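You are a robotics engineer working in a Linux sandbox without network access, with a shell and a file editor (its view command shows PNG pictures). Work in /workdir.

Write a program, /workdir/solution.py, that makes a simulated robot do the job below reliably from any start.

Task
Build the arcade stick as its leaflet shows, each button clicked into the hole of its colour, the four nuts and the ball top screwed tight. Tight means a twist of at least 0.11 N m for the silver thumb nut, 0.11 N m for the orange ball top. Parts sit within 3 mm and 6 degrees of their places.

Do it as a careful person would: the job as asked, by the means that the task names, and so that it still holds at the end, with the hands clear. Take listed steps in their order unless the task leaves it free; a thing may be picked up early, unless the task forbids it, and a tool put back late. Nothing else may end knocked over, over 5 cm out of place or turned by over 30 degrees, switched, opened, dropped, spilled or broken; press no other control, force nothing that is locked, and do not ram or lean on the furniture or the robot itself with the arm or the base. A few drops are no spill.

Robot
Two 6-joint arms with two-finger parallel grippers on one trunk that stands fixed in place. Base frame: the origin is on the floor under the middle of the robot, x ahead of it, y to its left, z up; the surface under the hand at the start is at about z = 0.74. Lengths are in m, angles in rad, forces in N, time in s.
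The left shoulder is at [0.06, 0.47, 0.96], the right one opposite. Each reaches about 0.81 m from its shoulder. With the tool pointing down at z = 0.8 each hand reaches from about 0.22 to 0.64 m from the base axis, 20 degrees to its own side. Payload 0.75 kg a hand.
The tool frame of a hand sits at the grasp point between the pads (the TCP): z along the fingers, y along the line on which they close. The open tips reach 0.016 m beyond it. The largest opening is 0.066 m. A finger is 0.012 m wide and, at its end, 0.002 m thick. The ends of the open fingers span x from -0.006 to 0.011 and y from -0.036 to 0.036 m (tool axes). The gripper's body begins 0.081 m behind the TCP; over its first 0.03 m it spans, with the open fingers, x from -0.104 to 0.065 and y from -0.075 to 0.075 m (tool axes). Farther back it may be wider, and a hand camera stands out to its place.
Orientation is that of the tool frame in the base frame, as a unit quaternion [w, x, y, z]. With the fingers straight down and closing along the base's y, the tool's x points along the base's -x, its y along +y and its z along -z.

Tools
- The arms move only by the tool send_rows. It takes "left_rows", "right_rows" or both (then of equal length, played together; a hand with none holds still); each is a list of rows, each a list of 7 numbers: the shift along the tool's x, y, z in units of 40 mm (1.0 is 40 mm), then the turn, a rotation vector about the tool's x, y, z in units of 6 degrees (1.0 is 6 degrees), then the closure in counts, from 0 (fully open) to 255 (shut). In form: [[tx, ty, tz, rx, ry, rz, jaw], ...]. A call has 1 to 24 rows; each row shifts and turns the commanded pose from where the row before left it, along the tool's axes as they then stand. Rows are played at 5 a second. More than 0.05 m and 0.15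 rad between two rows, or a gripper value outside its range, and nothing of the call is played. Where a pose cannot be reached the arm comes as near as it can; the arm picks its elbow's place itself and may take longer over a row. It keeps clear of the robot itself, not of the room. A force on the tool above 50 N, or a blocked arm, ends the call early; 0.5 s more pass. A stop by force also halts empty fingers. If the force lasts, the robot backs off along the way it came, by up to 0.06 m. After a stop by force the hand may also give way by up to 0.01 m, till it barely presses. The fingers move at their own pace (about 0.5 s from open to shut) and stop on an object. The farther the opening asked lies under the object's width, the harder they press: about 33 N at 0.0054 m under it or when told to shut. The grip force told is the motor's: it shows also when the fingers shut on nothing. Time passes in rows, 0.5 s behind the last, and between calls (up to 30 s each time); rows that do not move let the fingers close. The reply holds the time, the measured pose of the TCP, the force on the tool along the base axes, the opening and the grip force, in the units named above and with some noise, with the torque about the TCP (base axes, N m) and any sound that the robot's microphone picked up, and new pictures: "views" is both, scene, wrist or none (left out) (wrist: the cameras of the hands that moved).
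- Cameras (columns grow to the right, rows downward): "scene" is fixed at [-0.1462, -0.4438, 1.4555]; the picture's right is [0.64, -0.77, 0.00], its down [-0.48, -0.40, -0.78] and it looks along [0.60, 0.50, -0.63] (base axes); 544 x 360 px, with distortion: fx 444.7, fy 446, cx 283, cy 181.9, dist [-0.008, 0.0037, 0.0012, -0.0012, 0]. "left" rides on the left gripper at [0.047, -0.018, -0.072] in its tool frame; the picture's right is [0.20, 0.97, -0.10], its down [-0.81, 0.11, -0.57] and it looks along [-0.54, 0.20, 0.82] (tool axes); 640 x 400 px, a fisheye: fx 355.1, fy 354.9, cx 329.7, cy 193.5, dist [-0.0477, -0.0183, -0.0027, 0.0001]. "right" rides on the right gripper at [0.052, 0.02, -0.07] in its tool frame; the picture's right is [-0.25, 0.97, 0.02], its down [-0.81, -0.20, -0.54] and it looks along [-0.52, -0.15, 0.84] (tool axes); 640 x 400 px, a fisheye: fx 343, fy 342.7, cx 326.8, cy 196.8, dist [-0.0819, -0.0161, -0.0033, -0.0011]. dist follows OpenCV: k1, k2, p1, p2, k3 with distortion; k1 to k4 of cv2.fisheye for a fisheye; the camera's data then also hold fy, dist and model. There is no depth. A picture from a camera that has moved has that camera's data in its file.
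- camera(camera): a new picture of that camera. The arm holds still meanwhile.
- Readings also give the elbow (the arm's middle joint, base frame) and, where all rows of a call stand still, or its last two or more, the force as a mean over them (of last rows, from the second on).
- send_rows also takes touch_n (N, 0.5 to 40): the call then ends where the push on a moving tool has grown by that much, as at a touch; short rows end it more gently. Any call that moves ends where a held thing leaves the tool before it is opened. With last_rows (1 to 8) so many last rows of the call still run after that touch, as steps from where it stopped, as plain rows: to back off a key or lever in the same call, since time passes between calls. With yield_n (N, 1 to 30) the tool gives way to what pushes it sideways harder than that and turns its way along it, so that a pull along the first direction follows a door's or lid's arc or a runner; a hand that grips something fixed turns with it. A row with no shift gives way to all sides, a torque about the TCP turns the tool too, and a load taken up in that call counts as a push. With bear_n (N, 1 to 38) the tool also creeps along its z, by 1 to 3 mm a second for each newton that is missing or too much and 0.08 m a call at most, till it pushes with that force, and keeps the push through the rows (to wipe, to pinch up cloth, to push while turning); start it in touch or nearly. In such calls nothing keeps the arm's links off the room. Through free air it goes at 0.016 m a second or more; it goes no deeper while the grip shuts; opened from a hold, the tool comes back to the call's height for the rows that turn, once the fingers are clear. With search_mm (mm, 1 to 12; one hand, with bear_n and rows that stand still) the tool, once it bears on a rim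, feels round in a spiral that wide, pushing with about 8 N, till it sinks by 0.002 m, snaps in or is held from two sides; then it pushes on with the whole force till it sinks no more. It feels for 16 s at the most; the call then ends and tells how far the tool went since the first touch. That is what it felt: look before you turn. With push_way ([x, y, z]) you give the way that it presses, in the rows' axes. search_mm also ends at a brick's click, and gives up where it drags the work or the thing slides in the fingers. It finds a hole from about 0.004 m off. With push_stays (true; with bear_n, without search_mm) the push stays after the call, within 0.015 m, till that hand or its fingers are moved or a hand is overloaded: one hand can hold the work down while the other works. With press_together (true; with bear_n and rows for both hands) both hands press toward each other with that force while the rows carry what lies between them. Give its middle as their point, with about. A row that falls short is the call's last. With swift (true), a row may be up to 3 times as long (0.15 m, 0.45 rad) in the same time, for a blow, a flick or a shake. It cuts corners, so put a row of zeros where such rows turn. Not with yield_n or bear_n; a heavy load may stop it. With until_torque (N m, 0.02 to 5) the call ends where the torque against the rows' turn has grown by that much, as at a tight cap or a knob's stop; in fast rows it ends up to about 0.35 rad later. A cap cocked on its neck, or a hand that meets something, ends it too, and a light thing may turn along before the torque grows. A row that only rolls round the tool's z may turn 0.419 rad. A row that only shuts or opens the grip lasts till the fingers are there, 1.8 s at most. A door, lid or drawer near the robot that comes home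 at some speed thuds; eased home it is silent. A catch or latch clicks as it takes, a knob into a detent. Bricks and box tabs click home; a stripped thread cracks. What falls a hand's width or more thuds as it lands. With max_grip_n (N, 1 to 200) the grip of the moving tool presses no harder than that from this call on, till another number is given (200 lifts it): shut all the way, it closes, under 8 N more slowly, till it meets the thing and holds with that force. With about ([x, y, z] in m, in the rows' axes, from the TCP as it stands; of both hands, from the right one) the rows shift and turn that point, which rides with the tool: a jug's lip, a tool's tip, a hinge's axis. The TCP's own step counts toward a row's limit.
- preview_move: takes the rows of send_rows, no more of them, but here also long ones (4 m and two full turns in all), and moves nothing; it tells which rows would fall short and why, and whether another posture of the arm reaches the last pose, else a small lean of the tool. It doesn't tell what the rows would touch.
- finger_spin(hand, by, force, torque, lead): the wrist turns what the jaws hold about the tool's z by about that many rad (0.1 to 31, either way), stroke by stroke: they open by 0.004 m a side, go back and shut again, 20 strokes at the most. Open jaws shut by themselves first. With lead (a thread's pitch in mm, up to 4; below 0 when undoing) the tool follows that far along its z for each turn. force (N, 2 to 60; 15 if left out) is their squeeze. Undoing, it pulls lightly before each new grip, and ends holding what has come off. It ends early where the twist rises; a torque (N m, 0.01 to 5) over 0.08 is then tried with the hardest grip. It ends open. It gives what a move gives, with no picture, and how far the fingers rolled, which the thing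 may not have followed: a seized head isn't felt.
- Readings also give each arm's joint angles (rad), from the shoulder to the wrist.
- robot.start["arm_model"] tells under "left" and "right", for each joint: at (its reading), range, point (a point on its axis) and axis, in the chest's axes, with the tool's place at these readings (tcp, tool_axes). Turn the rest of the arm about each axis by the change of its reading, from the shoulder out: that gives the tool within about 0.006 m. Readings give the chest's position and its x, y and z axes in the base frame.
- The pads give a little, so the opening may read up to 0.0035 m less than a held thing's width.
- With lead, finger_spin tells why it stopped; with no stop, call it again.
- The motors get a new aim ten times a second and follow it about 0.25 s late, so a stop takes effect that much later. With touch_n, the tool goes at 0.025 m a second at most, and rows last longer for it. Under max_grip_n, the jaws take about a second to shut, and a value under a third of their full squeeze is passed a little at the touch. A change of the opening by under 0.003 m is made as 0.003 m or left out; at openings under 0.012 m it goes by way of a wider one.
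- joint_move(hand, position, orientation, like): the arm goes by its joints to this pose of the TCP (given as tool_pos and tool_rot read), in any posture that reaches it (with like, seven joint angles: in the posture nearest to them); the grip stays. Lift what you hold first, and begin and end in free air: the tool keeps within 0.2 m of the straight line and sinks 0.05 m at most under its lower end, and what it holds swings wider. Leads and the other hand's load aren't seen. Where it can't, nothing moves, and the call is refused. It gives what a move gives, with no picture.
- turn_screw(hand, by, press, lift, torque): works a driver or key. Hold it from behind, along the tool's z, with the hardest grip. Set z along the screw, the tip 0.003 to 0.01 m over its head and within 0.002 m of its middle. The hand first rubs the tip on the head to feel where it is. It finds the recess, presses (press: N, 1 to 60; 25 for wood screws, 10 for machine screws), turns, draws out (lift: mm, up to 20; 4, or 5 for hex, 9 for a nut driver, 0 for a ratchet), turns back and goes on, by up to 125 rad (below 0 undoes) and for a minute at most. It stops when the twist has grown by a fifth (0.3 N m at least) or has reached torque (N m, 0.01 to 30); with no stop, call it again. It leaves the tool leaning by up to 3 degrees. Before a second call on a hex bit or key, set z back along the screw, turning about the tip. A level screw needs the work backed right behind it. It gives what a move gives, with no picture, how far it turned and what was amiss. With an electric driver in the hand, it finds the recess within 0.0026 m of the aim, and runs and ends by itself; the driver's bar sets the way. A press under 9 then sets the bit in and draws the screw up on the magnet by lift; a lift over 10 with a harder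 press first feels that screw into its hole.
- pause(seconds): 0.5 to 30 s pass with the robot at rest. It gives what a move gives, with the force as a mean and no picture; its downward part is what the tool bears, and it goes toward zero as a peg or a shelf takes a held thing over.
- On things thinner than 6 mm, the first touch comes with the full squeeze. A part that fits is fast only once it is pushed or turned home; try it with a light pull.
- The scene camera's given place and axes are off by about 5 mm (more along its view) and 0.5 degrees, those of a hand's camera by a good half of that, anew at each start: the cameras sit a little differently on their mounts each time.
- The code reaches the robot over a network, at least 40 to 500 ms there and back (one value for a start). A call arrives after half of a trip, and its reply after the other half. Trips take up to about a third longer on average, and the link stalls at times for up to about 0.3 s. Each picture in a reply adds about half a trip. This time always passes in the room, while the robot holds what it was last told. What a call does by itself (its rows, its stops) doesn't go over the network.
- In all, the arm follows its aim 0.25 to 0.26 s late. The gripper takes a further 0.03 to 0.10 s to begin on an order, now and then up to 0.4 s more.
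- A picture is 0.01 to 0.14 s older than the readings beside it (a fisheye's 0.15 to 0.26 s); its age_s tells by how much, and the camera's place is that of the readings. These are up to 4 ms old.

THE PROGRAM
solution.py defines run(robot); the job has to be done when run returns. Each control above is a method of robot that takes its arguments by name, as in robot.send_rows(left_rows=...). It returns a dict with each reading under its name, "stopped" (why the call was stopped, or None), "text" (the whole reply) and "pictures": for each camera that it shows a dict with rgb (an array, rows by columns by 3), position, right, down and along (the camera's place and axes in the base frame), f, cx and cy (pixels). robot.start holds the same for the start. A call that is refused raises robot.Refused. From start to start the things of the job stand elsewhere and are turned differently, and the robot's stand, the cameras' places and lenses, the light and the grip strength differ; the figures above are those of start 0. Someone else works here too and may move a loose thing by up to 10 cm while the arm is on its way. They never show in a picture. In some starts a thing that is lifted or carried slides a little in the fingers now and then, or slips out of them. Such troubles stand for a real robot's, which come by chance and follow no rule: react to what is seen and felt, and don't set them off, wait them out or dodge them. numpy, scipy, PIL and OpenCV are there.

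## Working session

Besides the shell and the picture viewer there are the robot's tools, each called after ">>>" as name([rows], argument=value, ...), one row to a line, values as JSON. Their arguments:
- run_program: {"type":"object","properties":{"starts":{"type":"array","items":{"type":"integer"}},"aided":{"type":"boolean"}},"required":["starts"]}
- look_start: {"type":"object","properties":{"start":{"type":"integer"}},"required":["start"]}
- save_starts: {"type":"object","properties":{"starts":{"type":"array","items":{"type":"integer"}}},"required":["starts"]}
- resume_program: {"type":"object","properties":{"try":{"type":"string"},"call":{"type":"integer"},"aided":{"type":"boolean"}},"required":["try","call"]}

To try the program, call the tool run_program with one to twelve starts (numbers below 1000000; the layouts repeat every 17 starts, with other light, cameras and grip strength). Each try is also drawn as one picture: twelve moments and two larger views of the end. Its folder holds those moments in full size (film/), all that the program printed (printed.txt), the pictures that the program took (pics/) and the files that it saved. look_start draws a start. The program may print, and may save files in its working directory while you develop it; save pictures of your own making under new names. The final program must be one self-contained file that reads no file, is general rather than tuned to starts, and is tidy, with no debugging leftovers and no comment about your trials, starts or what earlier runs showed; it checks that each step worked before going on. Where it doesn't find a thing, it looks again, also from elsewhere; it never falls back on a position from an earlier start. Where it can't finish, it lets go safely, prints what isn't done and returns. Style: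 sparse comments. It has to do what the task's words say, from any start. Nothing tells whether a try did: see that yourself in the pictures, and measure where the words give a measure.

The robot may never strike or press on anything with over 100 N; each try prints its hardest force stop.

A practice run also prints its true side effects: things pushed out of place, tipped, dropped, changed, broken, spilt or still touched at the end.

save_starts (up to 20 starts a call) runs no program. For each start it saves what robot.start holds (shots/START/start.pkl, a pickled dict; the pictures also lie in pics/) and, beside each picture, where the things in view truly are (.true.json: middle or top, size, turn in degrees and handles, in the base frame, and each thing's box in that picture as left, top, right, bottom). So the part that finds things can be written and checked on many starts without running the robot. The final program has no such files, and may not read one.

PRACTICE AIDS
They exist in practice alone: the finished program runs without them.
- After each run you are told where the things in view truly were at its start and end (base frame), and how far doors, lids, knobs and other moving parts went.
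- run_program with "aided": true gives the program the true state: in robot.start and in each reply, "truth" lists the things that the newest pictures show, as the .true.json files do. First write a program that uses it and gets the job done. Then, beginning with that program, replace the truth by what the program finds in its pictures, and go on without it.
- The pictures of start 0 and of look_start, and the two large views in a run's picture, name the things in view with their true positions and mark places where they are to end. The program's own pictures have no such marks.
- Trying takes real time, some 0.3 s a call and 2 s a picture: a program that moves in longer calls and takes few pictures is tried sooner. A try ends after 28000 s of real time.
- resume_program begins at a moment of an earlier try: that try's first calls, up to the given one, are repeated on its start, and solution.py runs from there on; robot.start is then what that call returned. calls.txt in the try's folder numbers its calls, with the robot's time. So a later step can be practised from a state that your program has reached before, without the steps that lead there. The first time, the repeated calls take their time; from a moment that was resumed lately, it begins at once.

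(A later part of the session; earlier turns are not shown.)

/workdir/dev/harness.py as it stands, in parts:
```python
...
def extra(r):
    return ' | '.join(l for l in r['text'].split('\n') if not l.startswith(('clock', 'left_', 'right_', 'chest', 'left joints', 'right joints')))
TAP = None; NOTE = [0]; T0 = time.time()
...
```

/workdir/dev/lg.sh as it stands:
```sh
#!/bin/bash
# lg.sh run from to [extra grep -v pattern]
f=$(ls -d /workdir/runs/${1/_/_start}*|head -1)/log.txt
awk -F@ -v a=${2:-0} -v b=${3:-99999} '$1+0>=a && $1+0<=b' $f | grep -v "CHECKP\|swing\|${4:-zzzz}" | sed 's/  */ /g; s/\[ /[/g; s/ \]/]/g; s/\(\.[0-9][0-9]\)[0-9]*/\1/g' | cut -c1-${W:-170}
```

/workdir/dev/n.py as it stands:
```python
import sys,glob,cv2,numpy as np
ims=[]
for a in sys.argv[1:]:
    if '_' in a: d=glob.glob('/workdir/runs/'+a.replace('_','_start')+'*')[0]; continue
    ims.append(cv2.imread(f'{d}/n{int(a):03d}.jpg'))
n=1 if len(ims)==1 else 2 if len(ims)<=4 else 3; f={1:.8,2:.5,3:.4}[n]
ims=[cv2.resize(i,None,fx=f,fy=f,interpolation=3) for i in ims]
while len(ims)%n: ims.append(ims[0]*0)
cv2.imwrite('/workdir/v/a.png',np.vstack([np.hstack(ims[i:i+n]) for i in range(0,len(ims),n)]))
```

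View /workdir/runs/036_start116/film.png

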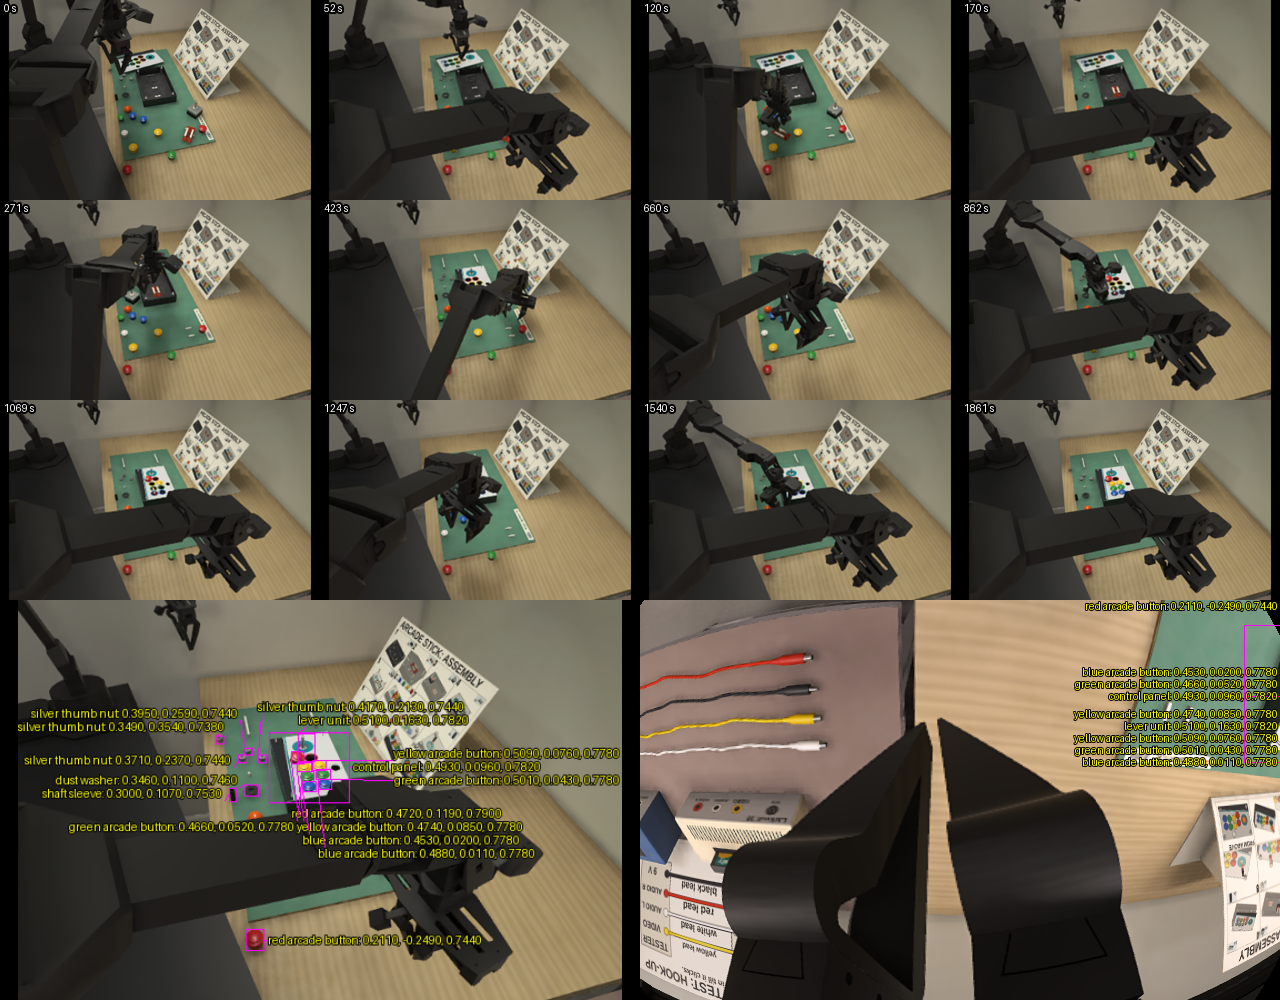

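```bash
cd /workdir && sed -i "s/'chest', 'left joints'/'chest', 'stops so far', 'left joints'/" dev/harness.py && sed -i 's/CHECKP\\|swing/CHECKP\\|[se] stops so far\\|swing/' dev/lg.sh; W=130 dev/lg.sh 036_116 517 9999 '  at \[\|hold\|work\|gripped\|refind [a-z]* 0.[7-9]\|review\|bare [01].[09]\|dropped' | head -70; echo;  W=110 dev/lg.sh 036_116 56 200 
```

```text
563@1108 looked around [('yellow', [425.0, -53.0, 752.0], 86)] 20
563@1108 LEG yellow right 40 True [424.54 -52.52 752.34] [473.27 83.35 776.47] 5.63
583@1158 >> send_rows heard: snap | stops so far: 1, the hardest at 58 N
585@1161 pressed 12 [0.94 0.05 1.] [1.3, 0.7, 15.7] 8
586@1163 pressed 24 [-0.02 1.05 1.] [8.8, -7.9, 12.9] 8
587@1166 pressed 32 [0.17 0.44 0.8] [-4.2, 5.7, 29.1] 8
588@1170 pressed 39 [-1.52 2.28 0.7] [8.2, -7.4, 32.0] 8
589@1173 pressed 45 [-0.41 0.91 0.6] [-2.2, 3.3, 41.6] 8
590@1175 SETBACK the yellow button did not click
591@1176 LEG green left 16 True [273.41 -21.41 738.78] [499.73 41. 776.26] 1.43
601@1196 DROP green [362.76 3.99 846.36]
650@1284 looked around [('green', [372.0, -274.0, 732.0], 0), ('green', [363.0, 4.0, 739.0], 1)] 20
650@1284 LEG green left 16 True [363.11 3.87 738.75] [499.65 41.54 776.37] 1.32
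673@1329 >> send_rows heard: snap | stops so far: 1, the hardest at 58 N
673@1329 pressed 12 [0.55 -0.33 0.39] [3.8, -4.7, 13.9] 16
674@1331 LEG green right -24 True [371.96 -273.65 731.75] [464.99 50.82 776.77] 2.52
683@1353 DROP green [421.32 -100.16 842.5]
732@1441 looked around [('green', [380.0, -96.0, 765.0], 178)] 20
732@1441 LEG green right 234 False [380.23 -96.21 764.58] [304.7 -92.93 751.71] 14.62
735@1456 #58 refind green 0.46/1.00 [2.81 -6.01 0.33] [10.2 6.7 3.4] 0.46
746@1474 LEG green right 40 True [305.45 -92.69 751.71] [464.87 51.26 776.45] 4.74
766@1520 >> send_rows heard: snap | stops so far: 1, the hardest at 58 N
767@1522 pressed 12 [1.94 1.39 0.74] [1.7, -1.0, 16.0] 8
768@1524 pressed 24 [1.85 1.48 0.74] [6.9, -5.8, 23.4] 8
769@1527 pressed 32 [2.64 0.24 0.75] [8.5, -7.8, 33.7] 8
770@1530 pressed 39 [2.02 0.87 0.75] [8.4, -7.7, 29.5] 8
771@1534 pressed 45 [1.77 0.71 0.85] [2.8, -2.5, 33.0] 8
772@1535 SETBACK the green button did not click
773@1537 LEG blue left 16 True [352.08 -74.68 739.11] [487.39 9.63 776.36] 1.45
783@1552 DROP blue [418.66 -31.04 848.72]
831@1637 looked around [('blue', [321.0, -36.0, 739.0], 0), ('blue', [404.0, -50.0, 752.0], 85)] 20
831@1637 LEG blue left 16 True [321.3 -36.05 738.98] [487.4 8.88 776.39] 1.49
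849@1674 >> send_rows heard: snap | stops so far: 1, the hardest at 58 N
849@1674 pressed 12 [0.53 0.04 0.22] [1.4, -1.5, 13.5] 16
850@1675 LEG blue right 88 False [403.9 -49.62 752.23] [359.83 -97.47 751.71] 7.87
854@1688 #71 refind blue 0.58/1.00 [0.22 -0.11 0.02] [0.9 2. -0.3] 0.57
865@1706 LEG blue right 40 True [358.9 -95.78 751.71] [452.65 18.2 776.98] 4.45
873@1720 DROP blue [401.05 -76. 846.11]
921@1805 looked around [('blue', [385.0, -65.0, 752.0], 82)] 20
921@1805 LEG blue right 46 True [385.12 -65.35 751.75] [452.46 19.38 776.22] 4.50
923@1817 #76 refind blue 0.69/1.00 [0.3 -0.36 -0.56] [-4.3 -1.1 -0.4] 0.69
940@1853 >> send_rows heard: snap | stops so far: 1, the hardest at 58 N
940@1853 pressed 12 [0.81 0.36 0.14] [-0.4, 0.6, 13.7] 16
941@1854 SETBACK there is no way to bring the red button to its place
941@1854 GIVING UP there is no way to bring the red button to its place
943@1861 END ['red', 'red', 'yellow', 'green', 'white', 'sleeve', 'washer', 'ball'] 2024

56@112 #3 hold board 0.78/0.81 [-0.03 -0.1 0.17] [-0. -0.1 -0.] 0.78 0.79
56@112 bare 1.0 0.87
60@120 LEG board left 24 True [315.76 -127.41 738.1] [483.82 61.85 747.63] 2.00
65@133 #4 refind board 0.83/1.00 [0.15 0.34 1.11] [-0.4 0. 0.6] 0.83
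70@140 gripped board 27.6 28.59 [0.07 0.57 -0.05]
72@142 #5 hold board 0.81/0.81 [0.68 -0.38 0.14] [-0. -0. 0.1] 0.80 0.80
74@147 #6 hold board 0.85/0.81 [-0.03 -0.04 -0.04] [0.1 -0. -0.] 0.85 0.84
74@147 #7 work case 0.76/0.31 [0.48 -0.21 0.06] [-0. 0. 0.]
76@151 at [-0.34 -0.33 4.02]
77@152 at [0.07 0.74 -1.63]
78@157 at [0.13 0.67 -2.44]
79@159 at [-0.09 -0.02 -8.51]
82@163 #8 work case 0.77/0.29 [0.75 -4.72 -2.29] [0.1 0. 0.]
82@163 #9 inspect board 0.41/0.99 [-1.75 0.32 -1.54] [-0.5 -0.1 -0.2]
82@163 LEG lever right 16 False [568.32 -137.06 738.64] [367. 56. 738.1] 3.43
86@176 #10 refind lever 0.75/0.91 [0.43 -0.09 -0.5] [0. -0.3 -0.1] 0.74
92@185 gripped lever 7.7 8.57 [1.78 0.6 2.19]
94@186 #11 hold lever 0.73/0.78 [-0.09 -0.14 0.56] [0. -0.1 0.4] 0.73 0.76
96@190 #12 hold lever 0.60/0.77 [-2.25 -4.39 0.16] [-0. 1. 0.6] 0.49 0.60
96@190 bare 1.0 1.0
100@200 LEG lever left 0 True [370.08 68.92 738.1] [510.73 156.63 740.72] 0.18
103@210 #13 refind lever 0.10/1.00 [-1.37 2.65 -0.39] [-0. 0.1 -3.9] 0.09
103@210 SETBACK the lever is not where it was
149@293 review case 0.78 0.70 [-1.01 4.84 2.07]
149@293 review panel 0.91 0.86 [-0.09 -0.05 -0.09]
149@293 fallen? lever 0.16 [1.49 -4.48 0.45]
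149@293 looked around [('lever', [364.0, 70.0, 738.0], 0)] 20
149@293 LEG lever left 0 True [364.42 70.61 738.03] [509.77 161.46 742.7] 0.34
151@307 #14 refind lever 0.91/1.00 [0.23 0.41 -0.84] [-0.1 0. -0.1] 0.91
157@316 gripped lever 7.7 8.57 [0.07 -0.63 -0.03]
159@318 #15 hold lever 0.79/0.74 [0.55 0.68 0.19] [0. 0. -0.3] 0.78 0.78
161@321 #16 hold lever 0.81/0.74 [-0.25 0.09 0.4] [-0. -0. 0.2] 0.81 0.81
161@321 #17 work case 0.84/0.31 [-0.48 0.1 0.74] [0. 0. 0.1]
163@325 at [0.57 -0.26 4.7]
164@326 at [-0.39 0.57 -0.51]
165@332 at [-0.05 0.86 -2.01]
166@333 at [4.1 -0.43 -4.24]
167@334 at [-0.59 0.03 5.21]
168@336 at [-0.89 0.93 -2.]
168@336 at [-0.89 0.93 -2.]
169@337 at [2.05 0.18 -4.22]
172@340 #18 hold lever 0.72/0.76 [-2.3 0.62 0.24] [0. 0. -1.2] 0.71 0.72
172@340 #19 work case 0.84/0.32 [0.22 -0.07 0.06] [0. 0. 0.]
175@345 at [-0.02 -0.5 4.58]
176@347 at [-0.32 0.78 -2.72]
176@347 at [-0.32 0.78 -2.72]
177@348 at [1.57 -0.33 -5.43]
180@352 at [-1.73 0.54 1.8]
181@353 at [-0.06 0.52 1.17]
182@359 at [0.01 1.03 -3.62]
183@360 at [1.72 0.34 -4.54]
186@363 #20 hold lever 0.82/0.82 [-0.37 0.26 0.7] [2.1 9.3 -1.6] 0.69 0.81
186@363 #21 work case 0.85/0.29 [-0.31 0.16 0.05] [-0. 0. -0.]
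189@369 at [-2.01 -0.5 2.66]
190@370 at [0.58 -0.42 -0.83]
191@376 at [0.54 0.85 -3.44]
192@377 at [0.44 0.1 -10.13]
195@381 #22 work case 0.85/0.33 [0.45 0.21 -0.6] [-0.1 -0. -0.1]
195@381 #23 inspect lever 0.73/1.00 [0.1 0. -0.45] [0.2 0.1 0.1]
195@381 LEG panel left 0 True [523.47 344.95 751.5] [492.53 95.44 781.07] 1.0
197@385 #24 refind panel 0.93/0.63 [0.34 0.1 0.22] [-0. -0. 0.] 0.93
```

```bash
cd /workdir; W=130 dev/lg.sh 036_128 0 215 '  at \[\|work\|review\|bare [01].[09]\|dropped' | head -50; W=130 dev/lg.sh 036_128 216 9999 '  at \[\|hold\|work\|gripped\|refind [a-z]* 0.[7-9]\|review\|bare [01].[09]\|dropped' | head -70; python3 dev/n.py 036_116 8 12 13 20
```

```text
45@80 survey 20 0.95 [array([1.14, -0.12, 0.31, -2.98, 1.48, -1.43]), array([-0.81, -0.3 , 0.72, 2.24, 0.97, -0.91])]
45@80 LEG board right 0 False [566.81 -204.97 749.58] [343. -175. 742.] 10.54
47@101 #1 refind board 0.86/0.79 [-0.81 -0.04 1.11] [0. -0.4 0.1] 0.86
50@106 gripped board 27.7 28.76 [-1.62 -0.71 0.73]
52@107 #2 hold board 0.83/0.80 [-0.49 -0.53 -0.16] [0. -0. -0.2] 0.82 0.83
55@118 #3 hold board 0.78/0.79 [-0.07 0.08 -3.67] [1.1 0.5 -0.1] 0.63 0.78
59@126 LEG board left 40 True [343.63 -174.85 742.] [548.4 59.82 751.59] 7.40
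64@140 #4 refind board 0.92/0.79 [2.04 0.25 1.68] [-0.2 0.2 0.1] 0.91
69@148 gripped board 33.1 28.76 [0.71 0.43 0.7]
69@148 SETBACK the fingers missed the board
70@150 LEG board left 40 True [345.67 -174.6 743.68] [548.4 59.82 751.59] 8.54
72@153 #5 refind board 0.93/0.80 [0.48 0.98 0.25] [-0.2 0.2 0.2] 0.93
78@162 gripped board 33.1 28.76 [2.06 -0.04 0.52]
78@162 SETBACK the fingers missed the board
79@164 LEG board left 40 True [346.15 -173.61 743.93] [548.4 59.82 751.59] 10.44
81@167 #6 refind board 0.93/0.80 [0.57 0.74 -0.14] [-0.2 0.1 -0.1] 0.93
84@172 gripped board 27.7 28.76 [-1.46 -1.32 0.18]
86@174 #7 hold board 0.69/0.79 [0.88 -0.39 0.93] [-0.1 -0.1 0.5] 0.68 0.69
88@179 #8 hold board 0.85/0.79 [-0.04 -0.01 -0.02] [0. 0. -0.1] 0.85 0.85
97@196 #11 inspect board 0.76/1.00 [-0.39 0.2 0.4] [-0.1 0. -0.1]
97@196 LEG lever right 16 False [556.22 -75.75 741.36] [430. 41. 742.] 4.24
101@210 #12 refind lever 0.86/0.97 [1.86 -1.17 -0.2] [0. -0.1 0.3] 0.86
107@220 gripped lever 7.9 8.62 [1.14 0.7 1.16]
109@221 #13 hold lever 0.72/0.78 [0.62 -1.33 1.63] [1.3 -0.5 0.] 0.59 0.71
111@224 #14 hold lever 0.78/0.78 [0.07 -0.04 -0.03] [0. 0.1 -0.1] 0.78 0.78
115@233 LEG lever left 8 True [431.43 39.88 742.] [572.45 159.86 747.22] 0.54
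118@242 #15 refind lever 0.83/0.97 [-0.01 1.15 -0.7] [0. 0.2 -0.5] 0.82
124@251 gripped lever 7.9 8.62 [1.86 -0.63 2.63]
126@253 #16 hold lever 0.66/0.79 [-3.45 0.88 1.06] [-0.8 -1.9 -0.3] 0.57 0.65
128@256 #17 hold lever 0.75/0.77 [-0.1 0.14 0.25] [0. 0. 0.2] 0.75 0.74
142@284 #19 hold lever 0.82/0.72 [3.9 -1.36 0.1] [-1.8 -5.5 -0.7] 0.61 0.81
155@312 #21 hold lever 0.75/0.72 [-0.35 0.22 0.83] [-0. 0. -0.1] 0.74 0.76
163@326 #24 inspect lever 0.75/1.00 [0.4 -0.38 0.24] [0. 0.1 -0.2]
163@326 LEG panel left 16 True [585.66 346.11 756.2] [555.67 93.94 785.52] 1.57
165@331 #25 refind panel 0.89/0.73 [-0.38 0.3 0.37] [0.1 0.1 0.1] 0.89
169@337 gripped panel 15.1 15.25 [-0.06 -0.5 -0.75]
171@339 #26 hold panel 0.78/0.45 [-0.59 0.2 -0.03] [0.1 -0.4 -1.] 0.77 0.78
172@341 >> send_rows stopped in row 3 (left hand): the held thing left the tool; the commanded pose is now the measured one
172@341 SETBACK the left arm: stopped in row 3 (left hand): the held thing left the tool; the commanded pose is now the measured o
220@427 looked around [('panel', [580.0, 350.0, 756.0], 0)] 20
220@427 LEG panel left 16 True [579.62 349.63 755.76] [555.83 94.06 785.34] 1.58
239@466 #30 inspect panel 0.88/0.74 [-0.14 0.07 0.76] [0. 0.1 0.1]
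239@466 LEG red left 16 True [335.44 -46.91 742.82] [569.34 110.66 781.01] 1.28
248@481 DROP red [378.8 -17.21 849.15]
296@568 looked around [('red', [533.0, 119.0, 769.0], 0), ('red', [489.0, -265.0, 742.0], 2)] 20
296@568 LEG red right 0 False [488.59 -265.46 741.85] [355. -61. 742.] 3.92
309@597 LEG red left 16 True [357.09 -61.73 742.] [568.94 110.62 780.62] 1.30
332@638 pressed 12 [0.79 0.21 1.23] [-4.1, 2.7, 14.2] 16
333@640 pressed 24 [0.44 0.19 1.09] [5.8, -3.3, 19.5] 16
334@643 >> send_rows heard: snap
334@643 pressed 32 [0.37 0.11 -0.03] [10.5, -7.2, 28.3] 16
339@651 pressed 12 [-6.71 4.97 -18.71] [3.0, -2.1, 4.5] 8
340@652 SETBACK the red button did not click
345@660 pressed 12 [-7.16 5.27 -17.83] [1.3, -0.4, 3.8] 8
346@662 SETBACK the red button did not click
347@664 LEG yellow left 24 True [311.75 -115.67 742.72] [572.86 74.46 781.05] 1.98
355@677 DROP yellow [406.68 -44.75 849.55]
403@764 looked around [('yellow', [412.0, -123.0, 742.0], 2), ('yellow', [418.0, -36.0, 756.0], 85)] 20
403@764 LEG yellow right 0 False [411.63 -122.59 741.94] [349. -100. 742.] 4.56
405@777 #42 refind yellow 0.00/0.00 [0. 7.91 0.] [0. 0. 0.] 0.0
405@777 SETBACK the yellow button is not where it was
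451@862 looked around [('yellow', [348.0, -179.0, 742.0], 1), ('yellow', [419.0, -36.0, 756.0], 84)] 20
451@862 LEG yellow right 0 False [348.24 -178.98 742.41] [352. -109. 742.] 4.65
465@893 LEG yellow left 24 True [352.5 -110.03 742.] [571.86 74.97 780.78] 1.91
487@936 pressed 12 [0.17 -0.68 1.12] [5.0, -4.5, 15.0] 24
488@938 pressed 24 [-0.73 0.08 0.26] [10.7, -9.2, 24.3] 24
489@941 >> send_rows heard: snap
489@941 pressed 32 [-0.03 -0.39 -0.36] [7.8, -6.8, 32.4] 24
490@943 LEG yellow right -88 False [419.43 -35.54 755.88] [400.54 -128.57 755.7] 8.69
493@955 #50 refind yellow 0.64/1.00 [-1.31 -0.85 -0.72] [6.1 -2.5 -1.4] 0.64
496@971 >> send_rows the right forearm leant on something, up to 47 N | hardest press of base, trunk or arm so far: 46 N | stops s
496@971 SETBACK the right arm: stopped in row 17 (right hand): the arm was blocked; the commanded pose is now the measured one
497@973 >> send_rows the right forearm leant on something, up to 4 N | hardest press of base, trunk or arm so far: 46 N | stops so
497@973 LEG green left 24 True [437.09 -83.48 742.53] [564.65 42.01 781.18] 2.95
498@974 >> send_rows hardest press of base, trunk or arm so far: 46 N | stops so far: 1
499@975 >> joint_move hardest press of base, trunk or arm so far: 46 N | stops so far: 1
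500@981 >> send_rows hardest press of base, trunk or arm so far: 46 N | stops so far: 1
501@984 >> send_rows hardest press of base, trunk or arm so far: 46 N | stops so far: 1
502@990 >> send_rows hardest press of base, trunk or arm so far: 46 N | stops so far: 1
503@991 >> send_rows hardest press of base, trunk or arm so far: 46 N | stops so far: 1
504@991 #51 refind green 0.41/1.00 [1.27 -0.7 0.71] [-0.1 0.1 -0.9] 0.41
505@994 >> send_rows hardest press of base, trunk or arm so far: 46 N | stops so far: 1
506@995 >> send_rows hardest press of base, trunk or arm so far: 46 N | stops so far: 1
507@996 >> send_rows hardest press of base, trunk or arm so far: 46 N | stops so far: 1
508@998 >> send_rows hardest press of base, trunk or arm so far: 46 N | stops so far: 1
509@998 DROP green [437.83 -82.85 808.36]
510@1000 >> send_rows hardest press of base, trunk or arm so far: 46 N | stops so far: 1
511@1000 >> send_rows hardest press of base, trunk or arm so far: 46 N | stops so far: 1
512@1002 >> send_rows hardest press of base, trunk or arm so far: 46 N | stops so far: 1
513@1008 >> send_rows hardest press of base, trunk or arm so far: 46 N | stops so far: 1
514@1009 >> joint_move hardest press of base, trunk or arm so far: 46 N | stops so far: 1
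515@1010 >> send_rows hardest press of base, trunk or arm so far: 46 N | stops so far: 1
517@1013 >> send_rows hardest press of base, trunk or arm so far: 46 N | stops so far: 1
519@1016 >> send_rows hardest press of base, trunk or arm so far: 46 N | stops so far: 1
521@1018 >> send_rows hardest press of base, trunk or arm so far: 46 N | stops so far: 1
523@1021 >> send_rows hardest press of base, trunk or arm so far: 46 N | stops so far: 1
525@1025 >> send_rows hardest press of base, trunk or arm so far: 46 N | stops so far: 1
527@1031 >> send_rows hardest press of base, trunk or arm so far: 46 N | stops so far: 1
529@1036 >> send_rows hardest press of base, trunk or arm so far: 46 N | stops so far: 1
531@1039 >> send_rows hardest press of base, trunk or arm so far: 46 N | stops so far: 1
533@1042 >> send_rows hardest press of base, trunk or arm so far: 46 N | stops so far: 1
535@1046 >> send_rows hardest press of base, trunk or arm so far: 46 N | stops so far: 1
536@1048 >> joint_move hardest press of base, trunk or arm so far: 46 N | stops so far: 1
537@1049 >> send_rows hardest press of base, trunk or arm so far: 46 N | stops so far: 1
539@1052 >> send_rows hardest press of base, trunk or arm so far: 46 N | stops so far: 1
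541@1054 >> send_rows hardest press of base, trunk or arm so far: 46 N | stops so far: 1
543@1057 >> send_rows hardest press of base, trunk or arm so far: 46 N | stops so far: 1
545@1060 >> send_rows hardest press of base, trunk or arm so far: 46 N | stops so far: 1
547@1065 >> send_rows hardest press of base, trunk or arm so far: 46 N | stops so far: 1
```

View /workdir/v/a.png

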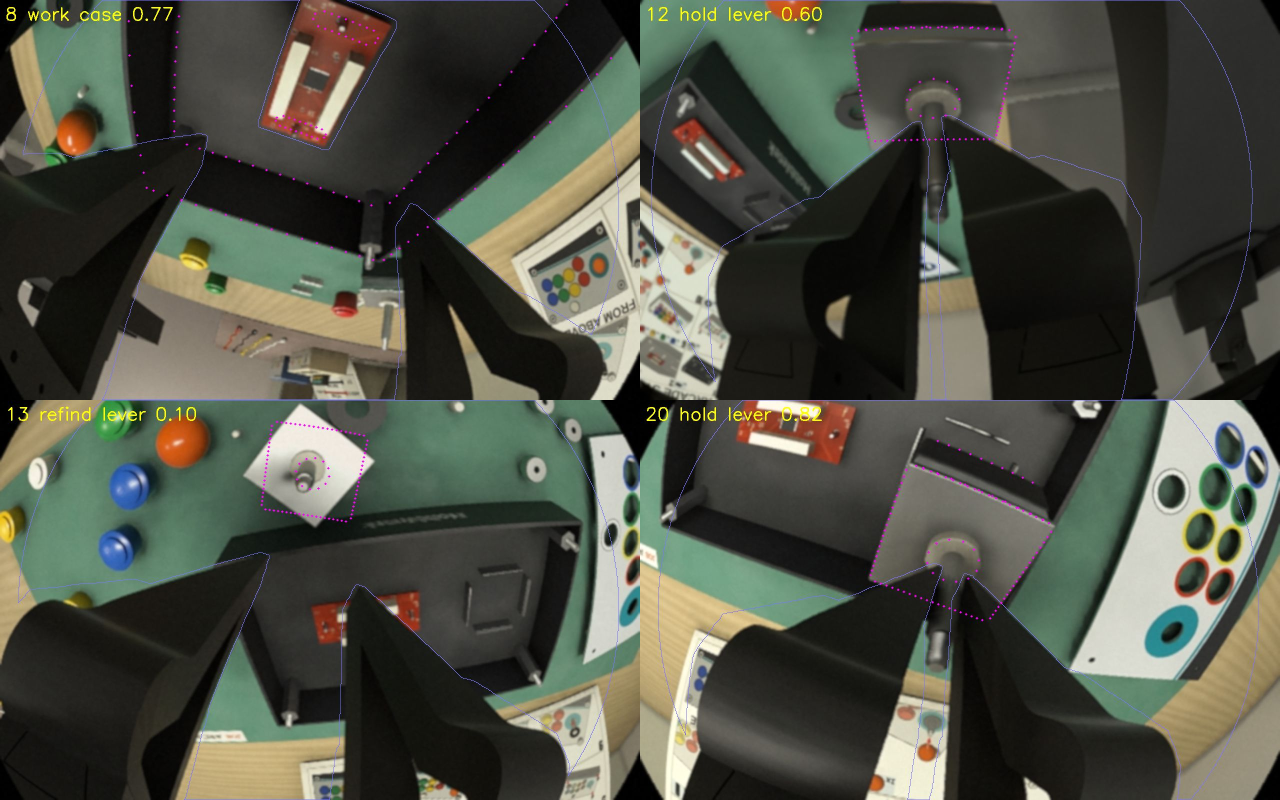

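```bash
cd /workdir && wc -l src/*.py && ls dev runs | head -120
```

```text
   97 src/a_base.py
  119 src/b_shapes.py
  160 src/c_view.py
   97 src/d_kin.py
  113 src/e_parts.py
   52 src/f_calib.py
  397 src/g_find.py
  172 src/h_arm.py
  185 src/i_plan.py
  182 src/j_hands.py
  260 src/k_job.py
 1834 total
dev:
allb.sh
boxfit.py
c.py
case5.pkl
drop.py
ed.py
explib.py
fake.py
fing.pkl
fing0.py
fing1.py
fing2.py
fr.py
full.py
g5.pkl
g6.pkl
geo.py
geom.py
harness.py
ins.py
insp.py
kin1.py
kin2.py
lg.sh
lib.py
mont.py
n.py
pan0.py
pan1.py
plan0.py
plan1.py
plot.py
stagea.py
stageb.py
sv.py
t.py
top.py
work.py
x1.py
x2.py
x3.py
x4.py
x5.py
x6.py
x7.py

runs:
002_start0
003_start0
004_start0
005_start0
006_start0
008_start102
008_start103
008_start104
008_start105
009_start106
009_start107
009_start108
009_start109
009_start110
009_start111
009_start112
009_start113
009_start114
009_start115
009_start117
009_start118
010_start0
011_start0
012_start0
012_start103
013_start104
013_start114
014_start104
015_start104
016_start104
016_start114
017_start114
018_start104
018_start114
019_start104
020_start104
020_start114
021_start114
022_start104
022_start114
023_start114
024_start114
025_start114
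026_start114
027_start114
028_start114
029_start114
030_start114
031_start114
032_start114
033_start114
034_start119
034_start121
035_start119
036_start116
036_start128
```

```bash
cd /workdir && cat src/k_job.py
```

```text
# For each threaded part: its pitch, and the squeeze (N) for running it down and for tightening it.
THREADS = {"nut": (0.8 * MM, 11, 200), "ball": (1.0 * MM, 8, 11)}
THREAD_LENGTH = 5.8 * 2 * np.pi
TIGHT, SLIPPING = 0.18, 0.14
PRESSES = (12, 24, 32, 39, 45)


class Step:
    """A part's place on the case, and the heights (mm) above it at which it meets its guide and is let go."""

    def __init__(self, kind, place, level, entry, release):
        self.kind, self.place, self.entry, self.release = kind, vec(*place, level), entry * UP, release * UP
        self.thing, self.done = None, False

    @property
    def placed(self):
        return self.thing is not None and self.thing.seat is not None


def leaflet():
    """The steps stage by stage; within a stage the order is free."""
    top = RIM + PLATE
    buttons = [Step(colour, place, top - 20.3, 20.3, 12) for colour, place in HOLES]
    return [[Step("board", PINS, PIN_BED, 10, 0)], [Step("lever", SEAT, FLOOR, 10, 0)], [Step("panel", (0, 0), RIM, 13.5, 0)],
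            [Step("nut", stud, top, 10.5, 4.5) for stud in STUDS[::-1]], buttons[:8], buttons[8:],
            [Step("sleeve", SEAT, FLOOR + COLLAR_TOP, 34.5, 20)], [Step("washer", SEAT, top, 27.5, 8)],
            [Step("ball", SEAT, FLOOR + SHOULDER, 10, 5)]]


class Job(Hands):
    def __init__(self, robot):
        super().__init__(robot)
        self.stages, self.astray = leaflet(), False

    def build(self):
        for attempt in range(3):
            try:
                if self.world.backdrop is None:
                    self.survey()
            except Trouble:
                if attempt == 2:
                    raise
        for stage in self.stages:
            waiting, troubles, upset = [step for step in stage if not step.done], 0, None
            while waiting:
                try:
                    if upset is not None:
                        self.recover(upset.kind)
                    upset = None
                    checkpoint(self)  # DEV
                    self.mount(waiting[0])
                    waiting.pop(0).done = True
                except Trouble as trouble:
                    print(f"Setback: {trouble}")
                    setback(self, trouble)  # DEV
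                    troubles, upset = troubles + 1, upset or waiting[0]
                    self.astray |= isinstance(trouble, Astray)
                    if troubles > 6 + len(stage):
                        raise
                    if troubles % 3 == 0:
                        waiting.append(waiting.pop(0))

    def mount(self, step):
        if not step.placed:
            step.thing = self.bring(step)
        if step.kind in BUTTONS:
            self.click(step.thing)
        elif step.kind in SCREWED:
            self.screw(step.thing)
        else:
            self.inspect(step.thing)

    def empty_hands(self):
        """Takes back what is still held to where it came from, and lifts the fingers clear."""
        arm = self.busy
        if arm is not None and arm.holding:
            arm.move(arm.drawn_in(arm.tool + 0.04 * UP), pace=0.015)
            self.put_down(arm, arm.origin)
        elif arm is not None:
            if arm.load is not None:
                arm.load.pose, arm.load, self.astray = arm.origin, None, True
            self.let_go(arm)

    def recover(self, kind):
        self.empty_hands()
        if self.astray:
            kinds = BUTTONS if kind in BUTTONS else (kind,)
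            vacant = [step for step in sum(self.stages, []) if step.kind in kinds and not step.placed]
            self.look_around(kind, [Pose(step.place * self.world.size) for step in vacant])
            self.astray = False

    def retire(self):
        for _ in range(3):
            try:
                self.empty_hands()
                return self.engage(None)
            except Trouble as trouble:
                print(f"Setback: {trouble}")

    def bring(self, step):
        """Puts a part of the step's kind on its seat, unless one has fallen there."""
        world, seat = self.world, Pose(step.place * self.world.size)
        things = [thing for thing in world.of_kind(step.kind) if thing.seat is None]
        if not things:
            raise Astray(f"no loose {step.kind} was found")
        for thing in things:
            off = (world.case.pose @ seat).inv @ thing.pose
            askew = wrap(off.yaw, 2 * np.pi / SYMMETRY.get(step.kind, 360))
            if norm(off.p[:2]) < 3 * MM and off.p[2] < (step.release[2] + 3) * MM and max(off.tilt, abs(askew)) < 0.1:
                thing.seat = flat_pose(seat.p, off.yaw - askew)
                return thing
        leg = self.fetch(things, world.case.pose @ seat + step.release * world.size)
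        thing, seat = leg.arm.load, Pose(seat.p, world.case.pose.R.T @ leg.end.R)
        self.lower(leg.arm, seat, step.entry * world.size, step.release * world.size)
        self.let_go(leg.arm)
        thing.seat, thing.pose = seat, world.case.pose @ seat
        return thing

    def lower(self, arm, seat, entry, release):
        """Lines the load up over its seat by sight and lowers it past the height at which it meets its guide."""
        world, thing = self.world, arm.load

        def mouth():
            return world.case.pose @ seat @ arm.hold.inv + entry

        def height():
            log('  at', (arm.tool(FINGERTIP) - mouth()(FINGERTIP)) / MM)  # DEV
            return (arm.tool.p - mouth().p)[2]

        for widths in vec((1.5, 2.5), (2, 3), (2.5, 3.5)) * MM:
            if thing is world.panel:
                self.travel(arm, mouth() + 0.045 * UP)
                self.check_hold(arm, arm.look())
            else:
                view = self.view_work(arm, world.case.pose(seat.p), mouth())
                self.check_hold(arm, view)
                world.follow_work(view, thing)
            self.travel(arm, mouth() + 0.014 * UP)
            for width in widths:
                arm.reach(mouth() + 4 * MM * UP, 1.2 * MM, 2)
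                height()  # DEV
                arm.move(mouth() - MM * UP, pace=0.004, free=False, push=1.5)
                if height() > -2 * MM:
                    arm.rub(mouth(), width)
                if height() < -MM:
                    arm.move(mouth() - entry + release, pace=0.004, free=False, push=2)
                    if height() < (release - entry)[2] + 3 * MM:
                        return
                arm.move(mouth() + 8 * MM * UP, pace=0.01)
        raise Trouble(f"the {thing.name} did not go in")

    def click(self, thing):
        """Presses a button with the shut fingertips, harder and harder, until it is heard to snap in."""
        arm, goal = plan_press(self.world, self.arms, thing, self.busy)
        arm.jaw = 4 * MM
        self.travel(arm, goal + 0.014 * UP)
        arm.reach(goal + 5 * MM * UP, 2 * MM, 2)
        arm.clicks = 0
        for force in PRESSES:
            reply = arm.move(goal, pace=0.004, free=False, push=force)
            off = arm.tool(FINGERTIP) - goal(FINGERTIP)
            log('  pressed', force, off / MM, reply[arm.side + '_force'], round((np.pi - goal.tilt) / DEG))  # DEV
            if arm.clicks or abs(off).max() > 5 * MM or norm(reply[arm.side + "_force"]) > 42:
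                break
        arm.move(goal + 0.02 * UP, pace=0.01)
        if abs(off[2]) > 5 * MM > norm(off[:2]):
            thing.seat = None
            raise Astray(f"the {thing.name} is not in its hole")
        # A button that has twice borne the hardest press without a sound was home already.
        thing.pressed += abs(off).max() < 5 * MM
        if not arm.clicks and thing.pressed < 2:
            raise Trouble(f"the {thing.name} did not click")

    def screw(self, thing):
        """Runs a part down its thread with a light grip that slips if it seats, then tightens it step by step."""
        world, (pitch, light, firm) = self.world, THREADS[thing.kind]
        arm, grip, yaw, sweep = plan_strokes(world, self.arms, thing)
        log('STROKES', arm.side, grip.lean / DEG, sweep)  # DEV
        home, row, twists = thing.pose.p, 0.2 if grip.lean else 0.42, [0.0] * 3

        def frame(angle):
            rise = pitch * max(THREAD_LENGTH - thing.turned - angle, 0) / (2 * np.pi)
            return flat_pose(world.case.pose(thing.seat.p) + rise * UP, yaw - angle)

        def follow():
            """The case creeps on the mat, but the part is always midway between the pads."""
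            across = arm.tool.R[:, 1] * FLAT
            world.put_work(world.face.pose + across * (across @ (arm.tool(grip.pad) - thing.pose.p)))

        def swing(start, end, tool, step, back=0 * UP, **options):
            angles = np.linspace(start, end, int(abs(end - start) / step) + 2)[1:]
            reply = arm.move(*[frame(a) @ tool + back * a / sweep for a in angles], pace=1, swift=True, **options)
            if end: log('  swing', thing.turned, end, (frame(end) @ tool).inv(arm.tool.p) / MM, reply[arm.side + '_finger_force'], reply[arm.side + '_moment'][2], (thing.pose.p - home)[:2] / MM)  # DEV
            return reply[arm.side + "_moment"][2]

        def tight():
            return min(twists[-2:]) > TIGHT or np.mean(twists[-3:]) > SLIPPING and min(twists[-3:]) > SLIPPING / 2

        arm.jaw = grip.opening
        self.travel(arm, frame(0) @ grip.tool + 8 * MM * UP)
        arm.reach(frame(0) @ grip.tool, 1.5 * MM)
        limit = max(thing.turned, THREAD_LENGTH) + 3 * np.pi
        while True:
            running, angle = thing.turned < THREAD_LENGTH - 0.3, 0.0
            arm.grip(0, max_grip_n=light if running else firm)
            if abs(arm.opening + MM - grip.width) > 4 * MM:
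                thing.seat, thing.turned = None, 0.0
                raise Astray(f"the {thing.name} is not on its thread")
            follow()
            held = frame(0).inv @ arm.tool
            if running:
                angle = min(sweep, THREAD_LENGTH - thing.turned)
                arm.drags.append(swing(0, angle, held, row, 0.15 * (home - thing.pose.p) * FLAT, free=False))
            while not running and angle < sweep - 0.1 and not tight():
                start, angle = angle, min(angle + (0.1 if twists[-1] > TIGHT else 0.4), sweep)
                twists.append(swing(start, angle, held, row, free=False) - np.median(arm.drags))
            follow()
            thing.turned += angle
            if tight() or thing.turned > limit:
                break
            swing(angle, 0, grip.tool, max(row, 0.3), jaw=grip.opening)
        self.let_go(arm)
        if not tight():
            raise Trouble(f"the {thing.name} did not get tight")
        world.follow_work(self.view_work(arm, thing.pose.p, arm.tool))

    def inspect(self, thing):
        """Looks whether a part sits on its seat."""
        world, arm = self.world, self.busy or min(self.arms, key=lambda arm: norm(arm.shoulder - thing.pose.p))
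        arm.jaw = WIDEST
        view = self.view_work(arm, thing.pose.p, arm.tool)
        if thing is world.panel:
            fit = Fit([view.without(world.hidden_by(thing))], thing.shape, thing.pose, [4 * MM] * 3 + [0.04] * 3, (14, 8, 4, 2))
            sits = abs(fit.pose.p - thing.pose.p)[2] < 4 * MM and fit.pose.tilt < 1.5 * DEG
        else:
            world.follow_work(view, thing)
            view = view.without(world.hidden_by(thing))
            pose = scan([view], thing.shape, [thing.pose], np.arange(12)[:, None] * MM * UP, MM)[0]
            fit = max((Fit([view], thing.shape, start, [0.2 * MM, 0.2 * MM, 3 * MM] + [0.005] * 3, (5, 3, 2))
                       for start in (thing.pose, pose)), key=merit)
            sits = norm(fit.pose.p - thing.pose.p) < 3 * MM
        note('inspect', view, thing, fit)  # DEV
        if not sits or fit.support < 0.33:
            thing.seat = None
            raise Astray(f"the {thing.name} does not sit in its place")
        if thing is world.panel:
            world.put_work(flat_pose(fit.pose.p, fit.pose.yaw))


def run(robot):
    job = Job(robot)
    try:
        job.build()
    except Trouble as trouble:
        print(f"Giving up: {trouble}")
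    job.retire()
    undone = [step.kind for step in sum(job.stages, []) if not step.done]
    print("Not done: " + ", ".join(undone) if undone else "The arcade stick is assembled.")
```

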